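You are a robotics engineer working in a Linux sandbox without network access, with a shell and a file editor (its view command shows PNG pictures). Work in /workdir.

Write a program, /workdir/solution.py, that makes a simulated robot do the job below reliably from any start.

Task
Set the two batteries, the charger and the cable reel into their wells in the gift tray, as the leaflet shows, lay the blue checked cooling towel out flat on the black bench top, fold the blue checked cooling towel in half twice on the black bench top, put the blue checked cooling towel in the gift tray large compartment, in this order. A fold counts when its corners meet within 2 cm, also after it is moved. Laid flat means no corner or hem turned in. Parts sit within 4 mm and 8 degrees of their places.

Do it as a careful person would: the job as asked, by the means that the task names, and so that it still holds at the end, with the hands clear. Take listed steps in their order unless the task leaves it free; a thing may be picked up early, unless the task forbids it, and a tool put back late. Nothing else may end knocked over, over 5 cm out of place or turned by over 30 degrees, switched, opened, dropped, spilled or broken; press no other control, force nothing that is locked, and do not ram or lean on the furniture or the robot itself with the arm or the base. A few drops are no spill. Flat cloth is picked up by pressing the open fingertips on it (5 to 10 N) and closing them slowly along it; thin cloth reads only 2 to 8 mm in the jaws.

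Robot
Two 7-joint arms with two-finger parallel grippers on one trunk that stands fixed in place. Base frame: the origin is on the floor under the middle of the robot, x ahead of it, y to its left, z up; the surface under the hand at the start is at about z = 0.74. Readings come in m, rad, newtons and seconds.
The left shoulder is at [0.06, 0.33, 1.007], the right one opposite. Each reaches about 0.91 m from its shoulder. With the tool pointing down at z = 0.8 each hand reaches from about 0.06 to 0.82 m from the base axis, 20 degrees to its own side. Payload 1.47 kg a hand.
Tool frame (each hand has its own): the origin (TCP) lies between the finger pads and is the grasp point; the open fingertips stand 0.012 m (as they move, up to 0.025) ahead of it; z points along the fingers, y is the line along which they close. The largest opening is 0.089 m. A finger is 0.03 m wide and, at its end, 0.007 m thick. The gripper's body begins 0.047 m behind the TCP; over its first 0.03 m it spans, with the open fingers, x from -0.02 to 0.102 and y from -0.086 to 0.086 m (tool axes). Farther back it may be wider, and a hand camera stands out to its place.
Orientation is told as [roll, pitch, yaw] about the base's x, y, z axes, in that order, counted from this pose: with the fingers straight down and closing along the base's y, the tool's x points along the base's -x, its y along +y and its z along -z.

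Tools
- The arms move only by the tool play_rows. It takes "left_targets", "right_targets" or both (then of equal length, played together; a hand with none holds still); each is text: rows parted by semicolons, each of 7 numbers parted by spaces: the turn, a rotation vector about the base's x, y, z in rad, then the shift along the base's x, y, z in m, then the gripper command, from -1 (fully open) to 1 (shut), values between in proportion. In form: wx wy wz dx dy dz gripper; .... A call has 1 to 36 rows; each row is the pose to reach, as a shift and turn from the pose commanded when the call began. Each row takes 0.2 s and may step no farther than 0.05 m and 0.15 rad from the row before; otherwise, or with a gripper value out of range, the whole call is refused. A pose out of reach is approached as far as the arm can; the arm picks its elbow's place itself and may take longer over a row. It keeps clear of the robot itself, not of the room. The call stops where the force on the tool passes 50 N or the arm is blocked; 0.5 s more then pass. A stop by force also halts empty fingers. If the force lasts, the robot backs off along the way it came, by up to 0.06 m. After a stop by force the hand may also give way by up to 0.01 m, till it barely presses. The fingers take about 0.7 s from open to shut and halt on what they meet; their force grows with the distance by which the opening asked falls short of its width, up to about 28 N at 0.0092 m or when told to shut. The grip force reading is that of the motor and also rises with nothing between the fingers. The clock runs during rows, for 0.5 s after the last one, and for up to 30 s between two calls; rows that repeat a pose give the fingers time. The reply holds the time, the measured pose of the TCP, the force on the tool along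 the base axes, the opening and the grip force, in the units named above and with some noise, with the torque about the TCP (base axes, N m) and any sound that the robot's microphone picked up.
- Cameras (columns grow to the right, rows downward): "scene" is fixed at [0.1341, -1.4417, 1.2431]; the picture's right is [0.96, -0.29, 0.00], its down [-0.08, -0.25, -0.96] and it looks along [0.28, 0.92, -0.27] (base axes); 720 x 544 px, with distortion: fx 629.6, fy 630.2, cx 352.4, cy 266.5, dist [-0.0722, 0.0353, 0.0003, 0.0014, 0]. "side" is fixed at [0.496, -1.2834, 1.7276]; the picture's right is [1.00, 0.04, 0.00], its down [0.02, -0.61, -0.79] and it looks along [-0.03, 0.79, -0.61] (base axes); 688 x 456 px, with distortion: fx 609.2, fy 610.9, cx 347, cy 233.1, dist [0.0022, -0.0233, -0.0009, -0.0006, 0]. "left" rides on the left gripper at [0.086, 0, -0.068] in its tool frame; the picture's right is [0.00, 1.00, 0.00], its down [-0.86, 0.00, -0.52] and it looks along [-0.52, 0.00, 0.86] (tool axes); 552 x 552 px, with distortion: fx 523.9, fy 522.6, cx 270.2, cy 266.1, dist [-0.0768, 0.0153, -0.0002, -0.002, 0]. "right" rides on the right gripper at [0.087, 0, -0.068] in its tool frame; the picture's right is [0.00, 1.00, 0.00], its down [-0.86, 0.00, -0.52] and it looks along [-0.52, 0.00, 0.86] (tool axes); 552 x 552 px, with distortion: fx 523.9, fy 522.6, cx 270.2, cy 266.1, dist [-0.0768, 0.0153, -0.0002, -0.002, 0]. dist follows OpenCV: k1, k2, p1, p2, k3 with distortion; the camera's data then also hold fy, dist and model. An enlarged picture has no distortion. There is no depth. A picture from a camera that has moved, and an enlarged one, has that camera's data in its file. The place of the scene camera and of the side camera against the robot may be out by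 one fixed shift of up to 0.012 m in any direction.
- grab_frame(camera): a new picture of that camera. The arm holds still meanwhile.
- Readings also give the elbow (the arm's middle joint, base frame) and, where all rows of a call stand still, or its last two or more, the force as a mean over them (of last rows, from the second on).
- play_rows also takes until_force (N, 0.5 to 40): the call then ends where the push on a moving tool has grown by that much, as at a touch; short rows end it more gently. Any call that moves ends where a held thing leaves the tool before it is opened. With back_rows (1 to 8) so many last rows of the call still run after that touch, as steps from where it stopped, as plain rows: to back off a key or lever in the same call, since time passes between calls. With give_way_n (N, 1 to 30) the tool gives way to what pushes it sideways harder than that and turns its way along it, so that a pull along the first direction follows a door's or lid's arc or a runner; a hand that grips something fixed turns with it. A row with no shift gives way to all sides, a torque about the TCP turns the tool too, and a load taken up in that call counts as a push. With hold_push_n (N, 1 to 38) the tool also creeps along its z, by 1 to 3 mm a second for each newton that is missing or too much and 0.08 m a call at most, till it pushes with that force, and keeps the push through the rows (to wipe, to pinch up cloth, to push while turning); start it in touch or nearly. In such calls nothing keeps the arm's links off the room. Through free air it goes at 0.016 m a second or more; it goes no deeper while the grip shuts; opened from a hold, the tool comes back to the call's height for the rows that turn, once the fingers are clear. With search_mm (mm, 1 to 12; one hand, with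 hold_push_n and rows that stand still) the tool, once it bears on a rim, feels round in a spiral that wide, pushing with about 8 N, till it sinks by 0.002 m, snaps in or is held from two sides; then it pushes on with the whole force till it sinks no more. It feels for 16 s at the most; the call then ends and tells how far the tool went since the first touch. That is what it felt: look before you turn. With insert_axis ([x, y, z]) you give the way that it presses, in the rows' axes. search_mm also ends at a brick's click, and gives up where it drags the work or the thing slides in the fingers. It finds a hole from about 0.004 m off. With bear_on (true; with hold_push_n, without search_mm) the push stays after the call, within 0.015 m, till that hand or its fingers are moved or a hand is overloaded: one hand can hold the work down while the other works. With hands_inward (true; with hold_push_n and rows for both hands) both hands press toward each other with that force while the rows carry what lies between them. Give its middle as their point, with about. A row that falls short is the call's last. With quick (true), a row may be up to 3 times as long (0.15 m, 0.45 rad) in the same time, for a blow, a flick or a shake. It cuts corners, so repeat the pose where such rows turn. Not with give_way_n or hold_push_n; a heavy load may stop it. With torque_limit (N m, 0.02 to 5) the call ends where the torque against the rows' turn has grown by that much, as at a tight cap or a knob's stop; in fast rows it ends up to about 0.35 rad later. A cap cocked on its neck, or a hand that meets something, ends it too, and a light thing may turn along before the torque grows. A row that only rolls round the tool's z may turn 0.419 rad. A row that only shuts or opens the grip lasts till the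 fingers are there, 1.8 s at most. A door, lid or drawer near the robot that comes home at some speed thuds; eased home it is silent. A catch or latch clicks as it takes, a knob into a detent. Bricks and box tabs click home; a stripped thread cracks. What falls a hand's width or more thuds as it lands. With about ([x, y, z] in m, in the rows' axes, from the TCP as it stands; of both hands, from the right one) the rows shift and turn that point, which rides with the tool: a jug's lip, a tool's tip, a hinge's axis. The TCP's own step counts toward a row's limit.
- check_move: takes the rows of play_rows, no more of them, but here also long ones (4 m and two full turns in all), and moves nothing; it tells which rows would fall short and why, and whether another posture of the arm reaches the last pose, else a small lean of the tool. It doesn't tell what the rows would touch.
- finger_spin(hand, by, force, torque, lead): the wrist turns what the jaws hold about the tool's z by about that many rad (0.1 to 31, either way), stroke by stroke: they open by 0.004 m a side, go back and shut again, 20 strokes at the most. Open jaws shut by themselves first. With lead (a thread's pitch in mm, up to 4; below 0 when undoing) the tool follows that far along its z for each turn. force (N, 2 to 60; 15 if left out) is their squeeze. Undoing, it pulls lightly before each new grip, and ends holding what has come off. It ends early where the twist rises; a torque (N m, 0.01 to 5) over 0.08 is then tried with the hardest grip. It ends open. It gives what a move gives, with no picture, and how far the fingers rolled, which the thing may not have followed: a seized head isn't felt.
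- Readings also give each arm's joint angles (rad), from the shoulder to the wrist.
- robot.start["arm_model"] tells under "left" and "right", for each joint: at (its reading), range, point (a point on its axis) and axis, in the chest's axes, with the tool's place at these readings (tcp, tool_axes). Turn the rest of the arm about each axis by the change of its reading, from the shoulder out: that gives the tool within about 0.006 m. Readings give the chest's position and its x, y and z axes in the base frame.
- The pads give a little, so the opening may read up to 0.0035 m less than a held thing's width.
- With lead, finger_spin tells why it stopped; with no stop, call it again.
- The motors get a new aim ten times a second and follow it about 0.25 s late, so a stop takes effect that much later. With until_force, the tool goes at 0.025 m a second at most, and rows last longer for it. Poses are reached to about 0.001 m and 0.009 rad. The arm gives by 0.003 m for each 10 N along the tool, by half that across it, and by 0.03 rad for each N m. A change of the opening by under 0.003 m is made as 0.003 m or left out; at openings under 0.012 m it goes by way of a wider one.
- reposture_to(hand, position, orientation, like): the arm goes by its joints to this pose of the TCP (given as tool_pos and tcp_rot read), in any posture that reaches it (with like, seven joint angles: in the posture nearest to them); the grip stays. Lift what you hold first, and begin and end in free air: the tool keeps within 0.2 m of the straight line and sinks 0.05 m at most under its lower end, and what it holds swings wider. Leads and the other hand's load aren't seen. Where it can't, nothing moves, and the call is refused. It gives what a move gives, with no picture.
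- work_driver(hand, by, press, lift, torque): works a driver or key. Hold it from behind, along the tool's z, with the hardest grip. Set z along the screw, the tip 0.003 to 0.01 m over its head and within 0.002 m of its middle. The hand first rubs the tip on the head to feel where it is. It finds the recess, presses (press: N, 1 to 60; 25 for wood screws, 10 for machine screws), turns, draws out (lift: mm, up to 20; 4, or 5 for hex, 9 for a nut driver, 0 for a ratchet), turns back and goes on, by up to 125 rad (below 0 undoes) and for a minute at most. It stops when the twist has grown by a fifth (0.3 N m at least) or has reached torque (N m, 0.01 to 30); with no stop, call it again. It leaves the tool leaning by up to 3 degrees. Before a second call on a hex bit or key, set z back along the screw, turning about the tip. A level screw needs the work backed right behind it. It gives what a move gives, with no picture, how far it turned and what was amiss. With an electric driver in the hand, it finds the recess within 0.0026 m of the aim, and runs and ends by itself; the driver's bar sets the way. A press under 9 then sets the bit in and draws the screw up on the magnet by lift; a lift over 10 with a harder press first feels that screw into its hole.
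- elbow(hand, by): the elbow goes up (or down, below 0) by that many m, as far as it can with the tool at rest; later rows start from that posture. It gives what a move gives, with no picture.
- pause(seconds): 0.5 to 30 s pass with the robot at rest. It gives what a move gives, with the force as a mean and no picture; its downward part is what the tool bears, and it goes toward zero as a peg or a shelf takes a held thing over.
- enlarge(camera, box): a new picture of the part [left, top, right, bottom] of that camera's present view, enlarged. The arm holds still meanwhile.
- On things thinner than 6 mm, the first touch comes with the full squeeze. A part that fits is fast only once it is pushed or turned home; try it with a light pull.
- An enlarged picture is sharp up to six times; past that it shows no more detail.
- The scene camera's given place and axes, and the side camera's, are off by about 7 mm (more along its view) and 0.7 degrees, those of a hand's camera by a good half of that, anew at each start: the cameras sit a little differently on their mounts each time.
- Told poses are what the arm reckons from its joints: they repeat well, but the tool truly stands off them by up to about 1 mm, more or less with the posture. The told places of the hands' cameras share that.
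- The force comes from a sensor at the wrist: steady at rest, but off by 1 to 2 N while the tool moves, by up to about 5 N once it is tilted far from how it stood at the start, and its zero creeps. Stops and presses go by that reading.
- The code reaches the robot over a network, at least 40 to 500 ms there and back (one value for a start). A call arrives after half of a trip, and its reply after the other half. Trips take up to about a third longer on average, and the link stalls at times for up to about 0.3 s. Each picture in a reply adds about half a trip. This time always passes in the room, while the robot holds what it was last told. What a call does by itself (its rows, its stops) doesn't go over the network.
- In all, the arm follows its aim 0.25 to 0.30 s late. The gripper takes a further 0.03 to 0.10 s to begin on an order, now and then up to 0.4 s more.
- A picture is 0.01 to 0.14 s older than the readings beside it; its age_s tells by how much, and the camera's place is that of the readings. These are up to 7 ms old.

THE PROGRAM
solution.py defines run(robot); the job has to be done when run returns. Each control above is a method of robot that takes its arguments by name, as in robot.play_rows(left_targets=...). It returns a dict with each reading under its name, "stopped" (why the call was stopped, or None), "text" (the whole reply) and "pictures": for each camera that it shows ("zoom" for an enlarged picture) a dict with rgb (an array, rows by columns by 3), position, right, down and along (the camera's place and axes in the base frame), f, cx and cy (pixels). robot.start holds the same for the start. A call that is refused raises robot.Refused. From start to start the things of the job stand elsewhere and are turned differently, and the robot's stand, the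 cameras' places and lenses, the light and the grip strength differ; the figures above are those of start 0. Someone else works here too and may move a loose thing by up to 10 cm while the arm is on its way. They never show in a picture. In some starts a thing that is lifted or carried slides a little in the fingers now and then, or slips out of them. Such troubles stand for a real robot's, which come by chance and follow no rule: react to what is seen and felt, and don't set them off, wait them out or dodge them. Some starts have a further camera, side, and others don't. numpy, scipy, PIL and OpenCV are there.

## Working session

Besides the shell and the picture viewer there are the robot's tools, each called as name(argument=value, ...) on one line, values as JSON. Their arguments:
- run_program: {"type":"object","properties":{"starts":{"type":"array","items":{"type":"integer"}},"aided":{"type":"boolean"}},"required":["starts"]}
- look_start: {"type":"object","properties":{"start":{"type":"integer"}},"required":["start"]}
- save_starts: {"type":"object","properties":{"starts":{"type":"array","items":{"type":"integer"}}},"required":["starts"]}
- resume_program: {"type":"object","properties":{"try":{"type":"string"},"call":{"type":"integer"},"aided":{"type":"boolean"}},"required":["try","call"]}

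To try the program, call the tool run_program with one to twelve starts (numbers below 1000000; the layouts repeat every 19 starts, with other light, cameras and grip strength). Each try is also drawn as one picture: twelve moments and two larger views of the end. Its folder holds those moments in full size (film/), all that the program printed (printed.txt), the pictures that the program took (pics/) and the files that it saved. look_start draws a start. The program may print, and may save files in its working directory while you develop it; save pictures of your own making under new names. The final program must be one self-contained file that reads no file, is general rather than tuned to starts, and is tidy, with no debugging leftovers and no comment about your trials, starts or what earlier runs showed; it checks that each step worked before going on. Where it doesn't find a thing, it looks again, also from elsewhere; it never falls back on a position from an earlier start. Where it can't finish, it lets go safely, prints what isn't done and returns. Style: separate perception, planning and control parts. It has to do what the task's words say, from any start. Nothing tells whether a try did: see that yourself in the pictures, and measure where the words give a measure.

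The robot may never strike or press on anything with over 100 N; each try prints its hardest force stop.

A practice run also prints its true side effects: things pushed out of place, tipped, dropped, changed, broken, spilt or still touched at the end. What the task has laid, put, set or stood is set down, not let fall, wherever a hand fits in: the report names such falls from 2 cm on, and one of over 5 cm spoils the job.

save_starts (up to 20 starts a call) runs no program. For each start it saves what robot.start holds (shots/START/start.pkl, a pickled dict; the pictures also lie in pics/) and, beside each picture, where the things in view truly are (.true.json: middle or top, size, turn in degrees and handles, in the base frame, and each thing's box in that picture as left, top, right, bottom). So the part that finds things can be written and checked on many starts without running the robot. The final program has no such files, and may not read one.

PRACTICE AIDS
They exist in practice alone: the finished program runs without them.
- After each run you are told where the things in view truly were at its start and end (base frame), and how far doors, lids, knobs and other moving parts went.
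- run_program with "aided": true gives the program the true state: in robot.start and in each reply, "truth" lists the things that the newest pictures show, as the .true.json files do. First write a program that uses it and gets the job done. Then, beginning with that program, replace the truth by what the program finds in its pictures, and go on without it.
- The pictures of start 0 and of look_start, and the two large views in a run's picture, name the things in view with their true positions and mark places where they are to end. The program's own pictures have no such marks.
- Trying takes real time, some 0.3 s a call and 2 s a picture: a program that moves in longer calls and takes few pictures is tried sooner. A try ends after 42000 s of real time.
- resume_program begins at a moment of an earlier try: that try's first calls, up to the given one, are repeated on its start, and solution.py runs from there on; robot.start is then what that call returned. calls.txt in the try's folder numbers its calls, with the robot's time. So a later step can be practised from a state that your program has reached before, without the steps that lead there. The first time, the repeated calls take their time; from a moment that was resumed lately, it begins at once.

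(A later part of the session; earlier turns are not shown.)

```bash
cd /workdir/dev; sed -n 1,300p e_cloth.py
```

```text
# ---------------------------------------------------------------- the job: handling cloth

class Slipped(Exception):
    """The towel is not where the hands expect it."""


class ClothHandler:
    """Sees, pinches, carries and releases the towel."""

    def __init__(self, bench):
        self.bench, self.arms, self.eyes = bench, bench.arms, bench.eyes
        self.area = WorkArea(bench.find_edge(), bench.tray)
        self.last_seen = self.area.centre + [0.1, 0.15]
        self.facing = {}

    def sheet(self, view, z=CLOTH_Z):
        return Sheet(view, functools.partial(self.area.shows_bench, view), z)

    def view_from_above(self, hand, xy, distance):
        target = at_height(xy, BENCH_Z)
        yaws = SIDE[hand] * math.pi * np.array([0.5, 1.5, 1.0])
        poses = [viewpoint(hand, target, distance, yaw, self.bench.tray, tilt=0.45) for yaw in yaws]
        pose = next(filter(None, poses), None)
        if pose:
            self.arms.approach({hand: pose})
        return self.eyes.look(hand)

    def survey(self, distance=0.52, z=CLOTH_Z):
        """The whole towel as seen from above; it is searched for where it is not in its last place."""
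        shifts = itertools.product((0.0, 0.25), (0.0, 0.3, -0.3))
        for xy in [self.last_seen] + [self.area.centre + shift for shift in shifts]:
            for _ in range(3):
                sheet = self.sheet(self.view_from_above(self.free_hand_for(xy), xy, distance), z)
                if sheet.area < 0.003:
                    break
                aim, xy = xy, (sheet.outline.min(axis=0) + sheet.outline.max(axis=0)) / 2
                if np.linalg.norm(xy - aim) < 0.05:
                    break
            if sheet.area > 0.003:
                self.last_seen = xy
                return sheet
        raise Unfinished("the towel was not found")

    def free_hand_for(self, xy):
        """The hand that is nearer to a place, after the other has made room."""
        hand, other = HANDS if xy[1] > -0.09 else HANDS[::-1]
        self.bench.park(other)
        return hand

    def hover_over(self, grips, spots, yaws):
        """Brings open hands over spots on the towel's edge and returns these as seen from there."""
        self.arms.approach({hand: grips[hand].start(hand, spot, yaws[hand]).shifted(0.075 * UP).but(opening=FULL_OPENING)
                            for hand, spot in spots.items()})
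        seen = {}
        for hand, spot in spots.items():
            sheet = self.sheet(self.eyes.look(hand))
            if not len(sheet.outline) or np.linalg.norm(sheet.outline - spot.p, axis=1).min() > 0.022 + spot.blunt:
                raise Slipped
            seen[hand] = sheet.corner_near(spot)
            note("hover", hand, _D.n - 1, spot.p, (seen[hand].p - spot.p) * 1000, seen[hand].blunt * 1000, seen[hand].score)
        return seen

    def press_on(self, grips, spots, yaws):
        """Sets the open fingertips down and tips each hand until both its fingers bear.

        Returns the grips as they then are."""
        arms, push = self.arms, max(grip.push for grip in grips.values())
        starts = {hand: grips[hand].start(hand, spot, yaws[hand]) for hand, spot in spots.items()}
        arms.move({hand: pose.shifted(0.02 * UP) for hand, pose in starts.items()}, step=0.02, settle=2)
        unloaded = {hand: arms.load(hand) for hand in spots}
        arms.move(starts, step=0.01)
        for _ in range(7):
            arms.move({hand: grips[hand].pose(hand, spot, yaws[hand], grips[hand].opening, tips_of(arms.pose[hand])[2])
                       for hand, spot in spots.items()}, settle=3, hold_push_n=push)
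            levers = {hand: bearing_point(arms.load(hand) - unloaded[hand], arms.pose[hand]) @ spot.inward
                      for hand, spot in spots.items()}
            note("  touch", *[(grips[h].thick * 1000, tips_of(arms.pose[h])[2] * 1000, (arms.load(h) - unloaded[h])[2], levers[h] * 1000) for h in spots])
            uneven = [hand for hand in spots if not -0.05 < levers[hand] < 0.012]
            if not uneven:
                break
            grips = grips | {hand: grips[hand].levelled(levers[hand]) for hand in uneven}
        return grips

    def take(self, grip, spots, yaws):
        grips = dict.fromkeys(spots, grip)
        return self.pinch(grips, self.hover_over(grips, spots, yaws), yaws)

    def pinch(self, grips, spots, yaws):
        """Pinches the towel at some spots and lifts them a little. Returns the hands' poses at the pinch."""
        arms = self.arms
        grips = self.press_on(grips, spots, yaws)
        arms.move({hand: grips[hand].closing(hand, spot, yaws[hand], tips_of(arms.pose[hand])[2])
                   for hand, spot in spots.items()}, hold_push_n=max(grip.push for grip in grips.values()))
        arms.move({hand: arms.pose[hand].shifted(0.002 * UP) for hand in spots})
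        arms.move({hand: arms.pose[hand].but(opening=0.0) for hand in spots})
        note("pinched", *[arms.opening(hand) * 1000 for hand in spots])
        pinched = {hand: arms.pose[hand] for hand in spots}
        self.carry({hand: tip_pose(hand, tips_of(pose) + at_height(spots[hand].inward * 0.003, 0.0), 0.02, pose.yaw)
                    for hand, pose in pinched.items()})
        self.facing.update({hand: yaws[hand] - angle_of(spot.inward) for hand, spot in spots.items()})
        return pinched

    def yaw_for(self, hand, inner):
        """The yaw that has a hand's inner finger on the given side."""
        return wrap(inner + self.facing[hand], middle_yaw(hand, self.area.centre))

    def holds(self, hand):
        return self.arms.pose[hand].opening == 0 and self.arms.opening(hand) > 0.0004

    def carry(self, paths, step=0.03, **options):
        """Moves hands that hold the towel, and sees that they still do."""
        stopped = self.arms.move(paths, step=step, **options)
        if stopped or not all(map(self.holds, paths)):
            note("slipped", *[self.arms.opening(hand) * 1000 for hand in paths])
            raise Slipped

    def release(self, *hands, opening=0.05):
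        arms = self.arms
        arms.move({hand: arms.pose[hand].but(opening=opening) for hand in hands}, jaw=0.012)
        arms.move({hand: arms.pose[hand].at_z(max(arms.pose[hand].p[2], 0.85)) for hand in hands})

    def put_down(self):
        """Lays whatever the hands still hold down in the work area and lets it go."""
        arms, area = self.arms, self.area
        holding = list(filter(self.holds, HANDS))
        for hand in set(HANDS) - set(holding[:1]):
            self.release(hand)
            self.bench.park(hand)
        for hand in holding[:1]:
            now = arms.pose[hand]
            line = laying_line(area.centre - [0.06, 0.0], area.centre + [0.14, 0.0], 0.2)
            stations = [(now.p[:2], HANGING), (line[0][0], HANGING), *line]
            arms.move({hand: [tip_pose(hand, xy, max(height, 0.03), now.yaw) for xy, height in stations]}, step=0.03)
            self.release(hand)
            self.last_seen = area.centre

    def let_go(self):
        """Lowers what the hands still hold to just above the bench or the tray, and releases it there."""
        for hand in (hand for hand in HANDS if self.arms.pose[hand].opening == 0):
            pose = self.arms.pose[hand]
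            if self.holds(hand):
                self.arms.move({hand: pose.at_z(min(pose.p[2], 0.81 if self.area.tray.covers(pose.p, 0.05) else 0.785))})
            self.release(hand)

    def shake_out(self):
        """Hangs the towel from a pleat in its top layer, which undoes its folds, and lays it in the work area."""
        for _ in range(4):
            view = self.view_from_above(self.free_hand_for(self.last_seen), self.last_seen, 0.45)
            cloth = blue_cloth(view, self.area.tray)
            hand, spot = pleat_spot(cloth, self.area.tray) if len(cloth) > 500 else (None, None)
            if hand is None:
                return
            yaw = jaw_yaw(hand, spot)
            self.bench.park(HANDS[hand == "left"])
            self.arms.approach({hand: PLEAT_GRIP.start(hand, spot, yaw).shifted(0.08 * UP)})
            try:
                self.pinch({hand: PLEAT_GRIP}, {hand: spot}, {hand: yaw})
                return self.put_down()
            except Slipped:
                self.let_go()

    def brush(self, hand, start, end):
        """Passes the fingers just over the folded towel to turn a hem back out. They stand apart, as shut ones snag it."""
        arms, yaw = self.arms, jaw_yaw(hand, Corner(end, unit(start - end)))
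        first, last = (tip_pose(hand, xy, 0.007, yaw, opening=0.016) for xy in (start, end))
        arms.approach({hand: first.shifted(0.035 * UP)})
        arms.move({hand: first}, step=0.012)
        arms.move({hand: last}, step=0.005, until_force=5)
        arms.move({hand: arms.pose[hand].at_z(0.84)})

    def feel_thickness(self, hand, corner, depths):
        """How high the cloth lies under a light press, at some depths inside a corner."""
        arms, yaw, heights = self.arms, jaw_yaw(hand, corner), []
        spots = [tip_pose(hand, corner.p + depth * corner.inward, 0.007, yaw) for depth in depths]
        self.bench.park(HANDS[hand == "left"])
        arms.approach({hand: spots[0].shifted(0.03 * UP)})
        for spot in spots:
            arms.move({hand: [arms.pose[hand].at_z(spot.p[2] + 0.02), spot.shifted(0.02 * UP), spot]}, step=0.012, settle=2)
            arms.move({hand: spot}, settle=8, hold_push_n=4)
            heights.append(tips_of(arms.pose[hand])[2])
        arms.move({hand: arms.pose[hand].at_z(0.84)})
        note("feel", np.array(heights) * 1000)
        return np.array(heights)

    def slide(self, hand, path):
        """Presses lightly at the first of some poses and slides through the others."""
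        arms = self.arms
        arms.approach({hand: path[0].shifted(0.04 * UP)})
        arms.move({hand: path[0]}, step=0.01, settle=2)
        arms.move({hand: path[0]}, settle=6, hold_push_n=2.5)
        arms.move({hand: [pose.at_z(arms.pose[hand].p[2]) for pose in path]}, settle=1, hold_push_n=2.5)
        arms.move({hand: arms.pose[hand].at_z(0.84)})

    def smooth(self, corners, layers):
        """Slides the top layer at some corners, given by hand with their shifts, and turns their tips back out."""
        def paths(heights):
            return {hand: smoothing_path(hand, *corners[hand], heights[hand]) for hand in corners}

        arms, push = self.arms, SMOOTHING_GRIP.push
        for hand in set(HANDS) - set(corners):
            self.bench.park(hand)
        starts = {hand: path[0] for hand, path in paths(dict.fromkeys(corners, 0.004 + 0.0015 * layers)).items()}
        if not arms.approach({hand: pose.shifted(0.03 * UP) for hand, pose in starts.items()}):
            return
        arms.move(starts, step=0.01, settle=2)
        arms.move(starts, settle=4, hold_push_n=push)
        note("  press", *[(tips_of(arms.pose[h])[2] * 1000, arms.force(h)) for h in corners])
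        arms.move(paths({hand: tips_of(arms.pose[hand])[2] for hand in corners}), settle=1, hold_push_n=push)
        note("  slid", *[(tips_of(arms.pose[h])[2] * 1000, arms.force(h)) for h in corners])
        arms.move({hand: arms.pose[hand].at_z(0.84) for hand in corners})


# ---------------------------------------------------------------- the job: laying the towel out flat

class Spreader:
    """Gets two corners of a long edge into the hands and lays the towel out from them."""

    def __init__(self, cloth):
        self.cloth, self.arms, self.area = cloth, cloth.arms, cloth.area

    def lay_flat(self):
        """Returns the towel as seen once it lies flat in the work area."""
        before, idle = None, 0
        for _ in range(12):
            sheet, flat = self.smooth_out()
            if flat:
                return sheet
            idle = idle + 1 if before and sheet.lies_as(before) else 0
            corners, before = idle < 2 and near_corners(sheet, self.area), sheet
            try:
                if corners:
                    self.turn_over(corners)
                elif idle == 3:
                    self.cloth.shake_out()
                else:
                    self.untangle(sheet)
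            except Slipped:
                self.cloth.put_down()
        raise Unfinished("the towel does not lie flat")

    def smooth_out(self):
        """Turns the corners of a towel that lies open back out. Returns it as then seen, and whether it lies flat."""
        for lap in range(3):
            sheet = self.cloth.survey()
            shape = sheet.shape
            if not shape or not shape.is_like(FLAT, 0.03) or np.linalg.norm(shape.middle - self.area.centre) > 0.05:
                break
            doubtful = [corner for corner in shape.corners if corner.blunt > (0.0105 if lap else 0.006)]
            if not doubtful or lap == 2:
                return sheet, not doubtful and shape.is_like(FLAT)
            for corner in doubtful:
                self.cloth.smooth({"left" if corner.p[1] > shape.middle[1] else "right": (corner, np.zeros(2))}, layers=1)
        return sheet, False

    def draw_taut(self, xy, inner):
        """Lifts the towel clear in both hands and draws them apart. Returns their distance and their yaws."""
        arms, cloth, height = self.arms, self.cloth, TOWEL_SHORT + 0.05
        apart = (arms.pose["left"].p - arms.pose["right"].p)[:2]
        span = min(np.linalg.norm(apart) - 0.02, 0.42)
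        yaws = {hand: cloth.yaw_for(hand, inner[hand]) for hand in HANDS}
        closer = at_height(unit(apart) * 0.012, 0.0)
        cloth.carry({hand: within_reach(hand, arms.pose[hand].at_z(0.92).shifted(-SIDE[hand] * closer)) for hand in HANDS})
        cloth.carry(side_by_side(xy, height, span - 0.025, yaws), settle=2)
        slack = arms.force("right")[1] - arms.force("left")[1]
        while span < HANGING:
            cloth.carry(side_by_side(xy, height, span, yaws), settle=2)
            note("  span", span, arms.force("right")[1] - arms.force("left")[1] - slack)
            if arms.force("right")[1] - arms.force("left")[1] - slack > 1.0:
                break
            span += 0.008
        return span - 0.008, yaws

    def lay_out(self, left_inner):
        """Lays the towel down from the corners in both hands. False, with both held, if they are no neighbours."""
        area, cloth = self.area, self.cloth
        span, yaws = self.draw_taut((area.near + 0.07, area.middle), {"left": left_inner, "right": -math.pi / 4})
        if span > 0.39:
            return False
        line = laying_line(np.array([area.near - 0.045, area.middle]), np.array([area.far - 0.02, area.middle]), 0.275)
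        cloth.carry(as_paths([side_by_side(xy, height, span, yaws) for xy, height in line]))
        cloth.release(*HANDS)
        cloth.last_seen = area.centre
        return True

    def turn_over(self, corners):
        """Takes the near corners and lays the towel out anew, face down, with these at the far side."""
        self.cloth.take(CORNER_GRIP, corners, {hand: leading_yaw(hand, corner) for hand, corner in corners.items()})
        if not self.lay_out(math.pi / 4):
            raise Slipped

    def lay_triangle(self):
        """Lays the towel down folded along the diagonal that the hands hold, which shows its other two corners.

        False if what they hold is too short to be the diagonal."""
        area, y = self.area, max(self.area.right + 0.29, 0.05)
        span, yaws = self.draw_taut((area.near + 0.07, y), {"left": -math.pi / 2, "right": math.pi / 2})
        line = laying_line(np.array([area.near, y]), np.array([area.near + 0.27, y]), 0.23)
        self.cloth.carry(as_paths([side_by_side(xy, max(height, 0.012), span, yaws) for xy, height in line]))
```

```bash
cd /workdir/dev; sed -n 300,560p e_cloth.py; cat x5.py
```

```text
        self.cloth.carry(as_paths([side_by_side(xy, max(height, 0.012), span, yaws) for xy, height in line]))
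        self.cloth.last_seen = np.array([area.near + 0.17, y])
        return span > 0.34

    def untangle(self, sheet):
        """Hangs the towel from one corner, which shows another. With no corner to be seen, any tip will do."""
        cloth, area = self.cloth, self.area
        corner = next((c for c in sheet.corners if c.score > 1.0 and can_pinch("left", c, area.tray)), None)
        middle = sheet.outline.mean(axis=0)
        tips = sorted(sheet.outline[::10], key=lambda p: -np.linalg.norm(p - middle))
        first = corner or next((tip for tip in map(sheet.tip_at, tips) if can_pinch("left", tip, area.tray)), None)
        if first is None or not sheet.sure.all() and area.tray.covers(sheet.outline, 0.02).any():
            return cloth.shake_out()
        cloth.bench.park("right")
        note("first", bool(corner))
        cloth.take(CORNER_GRIP, {"left": first}, {"left": leading_yaw("left", first)})
        self.trail()
        if corner:
            self.take_second_corner()
        else:
            cloth.release("left")

    def trail(self):
        """Hangs the towel from the left hand and lays it down lengthwise, its far end toward the right hand."""
        now, area, yaw = self.arms.pose["left"], self.area, self.cloth.yaw_for("left", -math.pi / 2)
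        start = np.array([area.near + 0.17, max(area.right + 0.08, -0.12)])
        line = laying_line(start, start + [0.0, HANGING], HANGING - 0.04)
        self.cloth.carry({"left": [tip_pose("left", now.p[:2], 0.2, now.yaw), tip_pose("left", (start[0], now.p[1]), 0.45, yaw)]
                          + [tip_pose("left", xy, max(height, 0.02), yaw) for xy, height in line]})
        self.cloth.last_seen = start + [0.0, HANGING / 2]

    def take_second_corner(self):
        """With one corner in the left hand, the right takes corners until the two hold a long edge."""
        cloth, arms = self.cloth, self.arms
        for _ in range(3):
            held = arms.pose["left"].p[:2]
            sheet = cloth.sheet(cloth.view_from_above("right", (self.area.near + 0.14, held[1] - 0.31), 0.46))
            if not len(sheet.outline):
                raise Slipped
            note("second", _D.n - 1, [(c.score, np.linalg.norm(c.p - held)) for c in sheet.corners if c.score > 0.3], *(towel_truth() or []))
            neighbour = next((c for c in sheet.corners if c.score > 0.6 and 0.325 < np.linalg.norm(c.p - held) < 0.39
                              and c.inward @ heading(angle_of(held - c.p) - math.pi / 4) > 0.9
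                              and can_pinch("right", c, self.area.tray)), None)
            if neighbour:
                cloth.take(CORNER_GRIP, {"right": neighbour}, {"right": leading_yaw("right", neighbour)})
                if self.lay_out(math.pi / 4 if lies_on_top(sheet, neighbour) else -0.75 * math.pi):
                    return
            else:
                tip = sheet.tip_farthest_from(held)
                cloth.take(CORNER_GRIP, {"right": tip}, {"right": jaw_yaw("right", tip)})
            diagonal = self.lay_triangle()
            cloth.release("right")
            if not diagonal:
                break
        cloth.release("left")


# ---------------------------------------------------------------- the job: folding and packing the towel

class Folder:
    """Folds the flat towel twice and puts it in the tray."""

    def __init__(self, cloth, flat):
        self.cloth, self.arms, self.area = cloth, cloth.arms, cloth.area
        self.sheet, self.phases = flat, flat.corner_phases()

    def lies_like(self, size, slack):
        return bool(self.sheet.shape) and self.sheet.shape.is_like(size, slack)

    def fold_twice(self):
        """Whether the towel has come to lie folded twice with its corners together."""
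        for fold, unfolded in ((self.fold_lengthwise, FLAT), (self.fold_across, HALF)):
            for attempt in range(4):
                note("==", fold.__name__, "call", _D.calls)
                if fold(attempt):
                    break
                if not self.lies_like(unfolded, 0.016):
                    return False
            else:
                return False
        return True

    def fold_lengthwise(self, attempt):
        """Takes the far corners onto the near ones.

        Laying the towel out has left the far left tip standing up. Taken by its faces it gets no crease, by which
        it would tuck under in the second fold."""
        cloth, sheet = self.cloth, self.sheet
        near_right, far_right, far_left, near_left = map(sheet.corner_by_check, sheet.shape.corners, self.phases)
        spots, targets = {"left": far_left, "right": far_right}, {"left": near_left, "right": near_right}
        grips = {"left": CORNER_GRIP if attempt % 2 else TIP_GRIP, "right": CORNER_GRIP}
        turns = {hand: -SIDE[hand] * math.pi / 2 for hand in HANDS}
        yaws = {hand: jaw_yaw(hand, spots[hand], turns[hand]) for hand in HANDS}
        try:
            cloth.hover_over(grips, spots, yaws)
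            starts = cloth.pinch(grips, spots, yaws)
            cloth.carry({hand: fold_arc(hand, starts[hand], target.p + (grips[hand].depth - 0.007) * target.inward,
                                        turns[hand], -0.45 * target.inward, 0.1, 0.012)
                         for hand, target in targets.items()}, step=0.02)
            cloth.release(*HANDS, opening=0.04)
            cloth.last_seen = (sheet.shape.middle + sheet.shape.middle_of("near").p) / 2
        except Slipped:
            cloth.let_go()
        return self.align(HALF, [near_left, near_right])

    def fold_across(self, _):
        """Takes the left end, both layers of it, onto the right end."""
        cloth, shape = self.cloth, self.sheet.shape
        corner = self.sheet.outermost(shape.corners[0])
        spot, target = (replace(end, p=end.p - 0.012 * corner.edges[0]) for end in map(shape.middle_of, ("left", "right")))
        turn = wrap(angle_of(-target.inward) - angle_of(spot.inward))
        try:
            start = self.take_both_layers("left", spot)
            cloth.carry({"left": fold_arc("left", start, target.p + (TWO_LAYER_GRIP.depth + 0.004) * target.inward, turn,
                                          -0.3 * target.inward, 0.09, 0.02)}, step=0.025)
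            cloth.release("left", opening=0.04)
            cloth.last_seen = (shape.middle + target.p) / 2
        except Slipped:
            cloth.let_go()
        self.sheet = cloth.survey(0.4)
        if not self.lies_like(QUARTER, 0.035):
            return False
        self.brush_flap(corner)
        return self.align(QUARTER, [corner]) and self.is_even(self.sheet.outermost(self.sheet.shape.corners[0]))

    def take_both_layers(self, hand, spot):
        """Pinches an end of the towel until its lower layer no longer stays behind. Returns the pose at the pinch."""
        cloth, grip, yaw = self.cloth, TWO_LAYER_GRIP, jaw_yaw(hand, spot)
        cloth.hover_over({hand: grip}, {hand: spot}, {hand: yaw})
        for _ in range(4):
            start = cloth.pinch({hand: grip}, {hand: spot}, {hand: yaw})[hand]
            if not cloth.sheet(cloth.eyes.look(hand)).covers(spot.p + 0.01 * spot.inward):
                return start
            note("left behind", _D.n - 1)
            self.arms.move({hand: [start, grip.start(hand, spot, yaw)]}, jaw=0.012)
            grip = replace(grip, thick=grip.thick + 0.0003)
        raise Slipped

    def brush_flap(self, corner):
        """The pinch leaves the flap's hem turned back: one hand holds the towel while the other brushes it out."""
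        arms, (hold, strokes) = self.arms, brushing_plan(corner)
        arms.approach({"left": hold.shifted(0.05 * UP)})
        arms.move({"left": hold}, step=0.012)
        arms.move({"left": hold}, settle=3, hold_push_n=6, bear_on=True)
        for start, end in strokes:
            self.cloth.brush("right", start, end)
        arms.move({"left": arms.pose["left"].at_z(0.85)})

    def is_even(self, corner):
        """Whether the open corner feels no thicker than the rest, as it would with a hidden tip tucked under."""
        *at_corner, inside = self.cloth.feel_thickness("left", corner, (0.02, 0.037, 0.075))
        return max(at_corner) < inside + 0.0045

    def align(self, size, lower):
        """Slides the corners that were turned over onto the lower ones, as these were noted. True if they meet."""
        layers = 2 if size is HALF else 4
        for lap in range(5):
            sheet = self.sheet = self.cloth.survey(0.52 if size is HALF else 0.36, BENCH_Z + 0.0015 * layers)
            if not self.lies_like(size, 0.035):
                return False
            near_right, _, _, near_left = sheet.shape.corners
            if size is HALF:
                stacks = [sheet.stack_at(near_left, self.phases[2][::-1], 1, 2), sheet.stack_at(near_right, self.phases[1][::-1], 0, 2)]
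            else:
                stacks = [sheet.stack_at(near_right, self.phases[3][::-1], 1, 3)]
            moves = [(top, offset_to_lower(top, outer, noted)) for (top, outer), noted in zip(stacks, lower)]
            note("align", *[(mm(s), t.score) for t, s in moves])
            moves = {hand: move if move[0].score > 1.0 else (outer, np.zeros(2))
                     for hand, move, (_, outer) in zip(HANDS, moves, stacks)
                     if np.linalg.norm(move[1]) > 0.004 + 0.001 * lap or move[0].score <= 1.0 or size is HALF and not lap}
            if not moves:
                return self.lies_like(size, 0.018)
            self.cloth.smooth(moves, layers)
        return False

    def put_in_tray(self):
        """Tows the towel by its closed corner, where all layers hang together. True if it then lies folded in the tray."""
        cloth, bench, shape, hand = self.cloth, self.cloth.bench, self.sheet.shape, "right"
        bench.park("left")
        bench.locate_tray()
        tray = self.area.tray = bench.tray
        corner, bearing = shape.corners[2], angle_of(shape.points[2] - shape.points[0])
        for _ in range(5):
            note("== tow", corner.p, bearing)
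            yaws = {hand: jaw_yaw(hand, corner, 1.5 * (tray.yaw + PACKED_BEARING - bearing))}
            try:
                if tray.covers(corner.p, 0.05):
                    self.arms.approach({hand: FOUR_LAYER_GRIP.start(hand, corner, yaws[hand]).shifted(0.075 * UP)})
                    start = cloth.pinch({hand: FOUR_LAYER_GRIP}, {hand: corner}, yaws)[hand]
                else:
                    start = cloth.take(FOUR_LAYER_GRIP, {hand: corner}, yaws)[hand]
                cloth.carry({hand: towing_path(hand, start, bearing, tray)}, step=0.025)
                cloth.release(hand, opening=0.04)
            except Slipped:
                cloth.let_go()
            grip = tips_of(self.arms.pose[hand])[:2]
            bearing += self.arms.pose[hand].yaw - yaws[hand]
            cloth.last_seen = grip - 0.1 * heading(bearing)
            seen = blue_cloth(cloth.view_from_above(hand, cloth.last_seen, 0.38), tray)
            note("packed", _D.n - 1, len(seen) and (bounding_box(seen), room_in_compartment(seen, tray)), tips())
            if not is_folded_twice(seen):
                break
            if room_in_compartment(seen, tray) > -0.025:
                return self.settle_in_tray(hand, seen)
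            corner, bearing = leading_corner(seen, grip)
            if not can_pinch(hand, corner, tray, FOUR_LAYER_GRIP):
                break
        return False

    def settle_in_tray(self, hand, seen):
        """Slides the towel clear of the walls. True if it then lies there with its corners together."""
        cloth, tray = self.cloth, self.area.tray
        cloth.last_seen = tray.points([0.0, COMPARTMENT_Y, 0.0])[:2]
        for _ in range(3):
            if room_in_compartment(seen, tray) > 0.006:
                break
            cloth.slide(hand, centring_path(hand, seen, tray))
            seen = blue_cloth(cloth.view_from_above(hand, cloth.last_seen, 0.38), tray)
            note("centred", _D.n - 1, len(seen) and (bounding_box(seen), room_in_compartment(seen, tray)), tips())
            if not is_folded_twice(seen):
                return False
        corner, _ = leading_corner(seen, tray.points([-0.2, 0.2, 0.0])[:2])
        sheet = cloth.sheet(cloth.view_from_above(hand, corner.p + 0.08 * corner.inward, 0.36), TRAY_FLOOR + 0.006)
        top, outer = sheet.stack_at(corner, self.phases[3][::-1], 1, 3)
        note("in tray", _D.n - 1, mm(outer.edges @ (top.p - outer.p)), top.score, tips())
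        return room_in_compartment(seen, tray) > 0.0 and top.score > 0.8 and top.gap_to(outer) < 0.016


# ---------------------------------------------------------------- the whole job

def pack_towel(bench):
    cloth = ClothHandler(bench)
    for _ in range(LAPS):
        folder = Folder(cloth, Spreader(cloth).lay_flat())
        folded = folder.fold_twice()
        if folded and folder.put_in_tray():
            return
        if folded or cloth.survey().area < 0.7 * TOWEL_LONG * TOWEL_SHORT:
            cloth.shake_out()
    raise Unfinished("the towel does not lie folded in the tray")


def set_parts(bench):
    bench.get_to_know()
    PartSetter(bench).set_all()


def run(robot):
    bench = Bench(robot)
    steps = [("the parts into their wells", set_parts), ("the towel flat, folded twice and into the tray", pack_towel)]
    try:
        while steps:
            steps[0][1](bench)
            del steps[0]
    except (Unfinished, robot.Refused) as trouble:
        print("Not done: %s (%s)" % ("; ".join(name for name, _ in steps), trouble))
    bench.withdraw()
_run = run
_ci = ClothHandler.__init__
def _init(s, b):
    _ci(s, b); note('edge', s.area.edge, s.area.middle, 'call', _D.calls); _D.area = s.area
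    pickle.dump((b.tray.centre, b.tray.yaw, b.eyes.mount, s.area.edge), open('state.pkl', 'wb'))
ClothHandler.__init__ = _init
trace(ClothHandler, 'shake_out'); trace(Folder, 'put_in_tray')
def run(robot):
    _run(Counting(robot)); note('END', _D.arms.reading['clock'], time.time() - T0)
```

```bash
cd /workdir/dev; cat d_ctl.py; cat dbg2.py
```

```text
# ---------------------------------------------------------------- control
class Arms:
    """Moves the hands through poses and keeps the newest readings."""

    def __init__(self, robot):
        self.robot = robot
        self.reading = robot.start
        self.pose = {}
        for hand in HANDS:
            self.pose[hand] = Pose(np.zeros(3), 0.0, opening=robot.start[hand + "_opening"])
        self._take(robot.start)

    def _take(self, reply):
        self.reading = reply
        for hand, old in self.pose.items():
            axes = Rotation.from_euler("xyz", reply[hand + "_tcp_rot"]).as_matrix() @ TOOL_DOWN
            self.pose[hand] = Pose.from_axes(reply[hand + "_tool_pos"], axes, old.yaw, old.opening)

    def opening(self, hand):
        return self.reading[hand + "_opening"]

    def force(self, hand):
        return np.array(self.reading.get(hand + "_mean force", self.reading[hand + "_force"]))

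    def load(self, hand):
        return np.concatenate([self.force(hand), self.reading[hand + "_wrist_torque"]])

    def _rows(self, hand, poses):
        start = self.pose[hand]
        rows = []
        for pose in poses:
            turn = Rotation.from_matrix(pose.axes @ start.axes.T).as_rotvec()
            grip = np.clip(1 - 2 * pose.opening / FULL_OPENING, -1, 1)
            rows.append(" ".join("%.5f" % v for v in (*turn, *(pose.p - start.p), grip)))
        return "; ".join(rows)

    def _sample(self, paths, step, turn, jaw):
        """Cuts the hands' waypoint lists into rows of equal number."""
        rows = {hand: [] for hand in paths}
        last = {hand: self.pose[hand] for hand in paths}
        for goals in zip(*paths.values()):
            goals = dict(zip(paths, goals))
            count = max(max(np.linalg.norm(goals[h].p - last[h].p) / step,
                            last[h].turn_to(goals[h]) / turn,
                            abs(goals[h].opening - last[h].opening) / jaw) for h in paths)
            count = max(1, math.ceil(count - 1e-6))
            for hand in paths:
                rows[hand] += [last[hand].toward(goals[hand], (k + 1) / count) for k in range(count)]
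            last = goals
        return rows

    def move(self, paths, step=0.04, turn=0.14, jaw=0.03, settle=0, **options):
        """Takes each hand through its waypoints. Returns why it stopped early, or None."""
        paths = {h: [p] if isinstance(p, Pose) else list(p) for h, p in paths.items()}
        for hand in paths:
            paths[hand] += paths[hand][-1:] * settle
        for _ in range(8):
            rows = self._sample(paths, step, turn, jaw)
            count = min(36, *map(len, rows.values()))
            while count > 1 and any(self.pose[h].turn_to(p) > 3.0 for h in rows for p in rows[h][:count]):
                count -= 1
            reply = self.robot.play_rows(
                **{h + "_targets": self._rows(h, rows[h][:count]) for h in rows}, **options)
            for hand in rows:
                old, new = self.pose[hand], rows[hand][count - 1]
                self.pose[hand] = old.but(yaw=(old.yaw + new.yaw) / 2, opening=new.opening)
            self._take(reply)
            paths = {hand: rows[hand][count:] for hand in rows}
            if reply["stopped"] or not any(paths.values()):
                break
        return reply["stopped"]

    def pause(self, seconds):
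        self._take(self.robot.pause(seconds=seconds))

    def swing(self, hand, pose):
        """Takes a hand to a pose by its joints, ending with the elbow up and the wrist untwisted."""
        azimuth = angle_of(wrist_offset(hand, pose))
        side = -1 if hand == "left" else 1
        like = [side * azimuth, -0.1, 0.0, 1.9, 0.0, 1.2, side * (azimuth - pose.yaw) - math.pi]
        turn = Rotation.from_matrix(pose.axes @ TOOL_DOWN).as_euler("xyz")
        reply = self.robot.reposture_to(hand=hand, position=pose.p.tolist(), orientation=turn.tolist(), like=like)
        self.pose[hand] = self.pose[hand].but(yaw=pose.yaw)
        self._take(reply)

    def is_twisted(self, hand):
        joints = self.reading[hand + "_joint angles"]
        return abs(joints[2]) > 0.9 or abs(joints[4]) > 0.7 or joints[5] < 0

    def straighten(self, hand):
        """Brings a drifted arm back to its plain posture, with the hand where it is."""
        if self.is_twisted(hand):
            with contextlib.suppress(self.robot.Refused):
                self.swing(hand, self.pose[hand])

    def approach(self, goals):
        """Takes empty hands to their goals; long ways are made by the joints, so that the arms arrive untwisted."""
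        for hand, goal in goals.items():
            now = self.pose[hand]
            if self.is_twisted(hand) or np.linalg.norm((goal.p - now.p)[:2]) > 0.15 or now.turn_to(goal) > 1.7:
                self.move({hand: within_reach(hand, now.at_z(max(now.p[2], 0.9)))})
                with contextlib.suppress(self.robot.Refused):
                    self.swing(hand, within_reach(hand, goal.at_z(max(goal.p[2], 0.92))))
        return self.travel(goals, clear=0.83)

    def is_at(self, hand, pose):
        return np.linalg.norm(self.pose[hand].p - pose.p) < 0.008 and self.pose[hand].turn_to(pose) < 0.06

    def travel(self, goals, clear=0.0):
        """Takes hands through free air, no lower on the way than `clear`, and sees that they arrive."""
        paths = {}
        for hand, goal in goals.items():
            now = self.pose[hand]
            path = [now.at_z(max(now.p[2], clear)), goal.at_z(max(goal.p[2], clear)), goal]
            paths[hand] = [within_reach(hand, pose) for pose in path]
        for _ in range(2):
            if self.move(paths) and any(np.linalg.norm(self.force(hand)) > 15 for hand in goals):
                self.move({hand: self.pose[hand].shifted(0.05 * UP) for hand in goals})
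            if all(self.is_at(hand, path[-1]) for hand, path in paths.items()):
                return True
            paths = {hand: path[1:] or path for hand, path in paths.items()}
        for hand, path in paths.items():
            if not self.is_at(hand, path[-1]):
                self.move({hand: self.pose[hand].at_z(max(self.pose[hand].p[2], 0.9))})
                try:
                    self.swing(hand, path[-1].at_z(max(path[-1].p[2], 0.9)))
                except self.robot.Refused:
                    return False
                self.move({hand: path[-1]})
        return all(self.is_at(hand, path[-1]) for hand, path in paths.items())


class Eyes:
    """Takes pictures with the hands' cameras and keeps what is known about their mounts."""

    def __init__(self, robot):
        self.robot = robot
        self.mount = {hand: np.zeros(6) for hand in HANDS}

    def look(self, hand):
        return View(self.robot.grab_frame(camera=hand)["pictures"][hand], self.mount[hand])


# ---- debug layer (not in the final file)
import time, pickle
T0 = time.time()
np.set_printoptions(precision=3, suppress=True, linewidth=200)
def _fmt(x):
    if isinstance(x, (float, np.floating)): return "%.3f" % x
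    if isinstance(x, (tuple, list)): return "(" + " ".join(_fmt(v) for v in x) + ")"
    return str(x)
def note(*a):
    with open("log.txt", "a") as f: f.write(" ".join(_fmt(x) for x in a) + "\n")
class _D: n = 0; calls = 0; truth = None; arms = None; area = None
_take0 = Arms._take
def _take(s, r): _D.arms = s; _take0(s, r)
Arms._take = _take
_move0 = Arms.move
def _move(s, paths, **k):
    r = _move0(s, paths, **k)
    for h, p in paths.items():
        g = p if isinstance(p, Pose) else list(p)[-1]
        if not r and 'hold_push_n' not in k and (np.linalg.norm(g.p - s.pose[h].p) > 0.009 or g.turn_to(s.pose[h]) > 0.05):
            note('SHORT', h, g.p, g.yaw, g.lean, s.pose[h].p, s.pose[h].yaw, s.pose[h].lean, s.reading[h + '_joint angles'])
    if r and 'changed by as much' not in r: note('STOP', r, s.reading['clock'], *[s.pose[h].p for h in paths])
    return r
Arms.move = _move
def _look(s, hand):
    r = s.robot.grab_frame(camera=hand)
    pic = dict(r['pictures'][hand]); pic['truth'] = _D.truth = r.get('truth'); pic['mount'] = s.mount[hand]
    if _D.area: pic['area'] = (_D.area.edge, _D.area.tray.centre, _D.area.tray.yaw)
    pic['pose'] = {h: vars(p) for h, p in _D.arms.pose.items()}
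    pickle.dump(pic, open('snap_%03d_%s.pkl' % (_D.n, hand), 'wb')); _D.n += 1
    return View(pic, s.mount[hand])
Eyes.look = _look
def trace(cls, *names):
    for name in names:
        def wrapped(*a, _f=getattr(cls, name), _n=name, **k):
            r = _f(*a, **k)
            d = (r.p, r.yaw, r.misfit * 1000) if isinstance(r, Part) else r if isinstance(r, (bool, float, type(None), np.bool_)) else type(r).__name__
            note('<', _n, 'snap', _D.n, 't %.0f real %.0f' % (_D.arms.reading['clock'], time.time() - T0), d)
            return r
        setattr(cls, name, wrapped)
_fm = fit_mount
def fit_mount(s):
    m, e = _fm(s); note('mount', s[0][1].kind.name, (m * 1000).round(1), e.round(1)); return m, e
trace(Bench, 'get_to_know')
trace(PartSetter, 'try_to_set')
def check_held(e, tray, old, o):
    ts = [t for t in _D.truth or [] if e.kind.name in t['name']]
    t = min(ts, key=lambda t: np.linalg.norm(t['centre'] - e.p), default=None)
    note('held', e.kind.name[:3], _D.n - 1, t and ((t['centre'] - e.p) * 1000).round(1), t and t['tilt'], 'o', o, 'tray', ((tray.centre - old.centre) * 1000).round(1), tray.quality)
STILL = 1.0
def towel_truth():
    t = [t for t in _D.truth or [] if 'towel' in t['name']]
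    if not t: return t
    c = np.array(t[0]['own_corners']); d = np.linalg.norm(c[:, None] - c, axis=2).max()
    return (str(c.round(3).tolist()).replace(' ', ''), t[0].get('lies_open'), 'spread %.0f' % (d * 1000) if d < 0.1 else '')
def resumed_bench(robot):
    """Rebuilds the program's state at a resumed moment from /workdir/dev/state."""
    b = Bench(robot)
    for h, sg in (('left', 1), ('right', -1)):
        j = robot.start[h + '_joint angles']
        b.arms.pose[h].yaw = wrap(b.arms.pose[h].yaw, angle_of(wrist_offset(h, b.arms.pose[h])) + sg * (math.pi + j[6]))
        if b.arms.opening(h) < 0.012 and robot.start[h + '_grip_force'] > 10: b.arms.pose[h].opening = 0.
    return b
LAPS = 1
mm = lambda v: (np.asarray(v) * 1000).round().astype(int)
def tips():
    t = [t for t in _D.truth or [] if 'towel' in t['name']]
    if not t: return ''
    c = np.array(t[0]['own_corners']); D = np.linalg.norm(c[:, None] - c, axis=2); f = lambda v: '%d,%d,%d' % tuple(mm(v))
    if D.max() < .15: return ' '.join(f(v - [*c.mean(0)[:2], .741]) for v in c) + ' SPREAD %.0f' % (D.max() * 1000)
    o = np.argsort(c[:, 1]); return ' '.join('%d%d:%s z%d' % (*sorted(p), f(c[max(p)] - c[min(p)]), 1000 * c[p, 2].max() - 741) for p in (o[:2], o[2:]))
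trace(Spreader, 'lay_out', 'lay_triangle', 'trail')
_sv = ClothHandler.survey
def _survey(s, *a, **k):
    _D.area = s.area
    r = _sv(s, *a, **k); sh = r.shape
    note('survey', _D.n - 1, 'call', _D.calls, r.area / TOWEL_LONG / TOWEL_SHORT, sh and ((sh.sides * 1000).round(), round(sh.ragged * 1000), [round(c.blunt * 1000) for c in sh.corners]), *((towel_truth() or []) if r.area > .07 or not sh else [tips()])); return r
ClothHandler.survey = _survey
def zoom(a, h, box=(176, 270, 376, 470)):
    r = a.robot.enlarge(camera=h, box=list(box))
    pic = dict(r['pictures']['zoom']); pic['truth'] = _D.truth = r.get('truth')
    pickle.dump(pic, open('snap_%03d_z%s.pkl' % (_D.n, h[0]), 'wb')); _D.n += 1
def peek(cloth, tag, hand='left'):
    cloth.eyes.look(hand); note(tag, _D.n - 1, *(towel_truth() or []), *[(tips_of(cloth.arms.pose[h]), cloth.arms.force(h)) for h in HANDS if cloth.holds(h)])
class Counting:
    def __init__(s, robot): s._r = robot
    def __getattr__(s, n):
        v = getattr(s._r, n)
        if n in ('start', 'Refused'): return v
        def f(**k):
            _D.calls += 1; return v(**k)
        return f
def scene(c, p, half=45, cam='scene'):
    pic = c.arms.robot.grab_frame(camera=cam)['pictures'][cam]; u, v = View(pic).pixels(p)
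    r = c.arms.robot.enlarge(camera=cam, box=[int(u - half), int(v - half), int(u + half), int(v + half)])
    pic = dict(r['pictures']['zoom']); pic['truth'] = _D.truth = r.get('truth')
    pickle.dump(pic, open('snap_%03d_zs.pkl' % _D.n, 'wb')); _D.n += 1
_tr0 = Arms.travel
def _travel(s, goals, clear=0.0):
    j0 = {h: s.reading[h + '_joint angles'] for h in goals}
    r = _tr0(s, goals, clear)
    for h in goals:
        j = s.reading[h + '_joint angles']
        if JOINTS and (abs(j[2]) > 0.7 or abs(j[4]) > 0.7): note('J', h, s.pose[h].p, s.pose[h].yaw, np.round(j0[h][:6], 1), np.round(j[:6], 1))
    return r
Arms.travel = _travel
JOINTS = False
def true_part(kind, xy):
    ts = [t for t in _D.truth or [] if kind.name in t['name']]
    if kind is BATTERY and len(ts) > 1: return [(t['centre'], t['tilt']) for t in ts]
    return [(t['centre'], t['yaw'], t['tilt']) for t in ts]
trace(PartSetter, 'clear_tray', 'take_out')
def rel(tag, cloth=None, hand=None):
    """corners relative to the lowest one, mm"""
    t = [t for t in _D.truth or [] if 'towel' in t['name']]
    if not t: return note(tag, _D.n - 1, 'no truth')
    c = np.array(t[0]['own_corners']); d = np.linalg.norm(c[:, None] - c, axis=2).max()
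    note(tag, _D.n - 1, c.mean(0)[:2], ' '.join('%d,%d,%d' % tuple(v) for v in ((c - [*c.mean(0)[:2], .741]) * 1000).round()), 'SPREAD %.0f' % (d * 1000))
```

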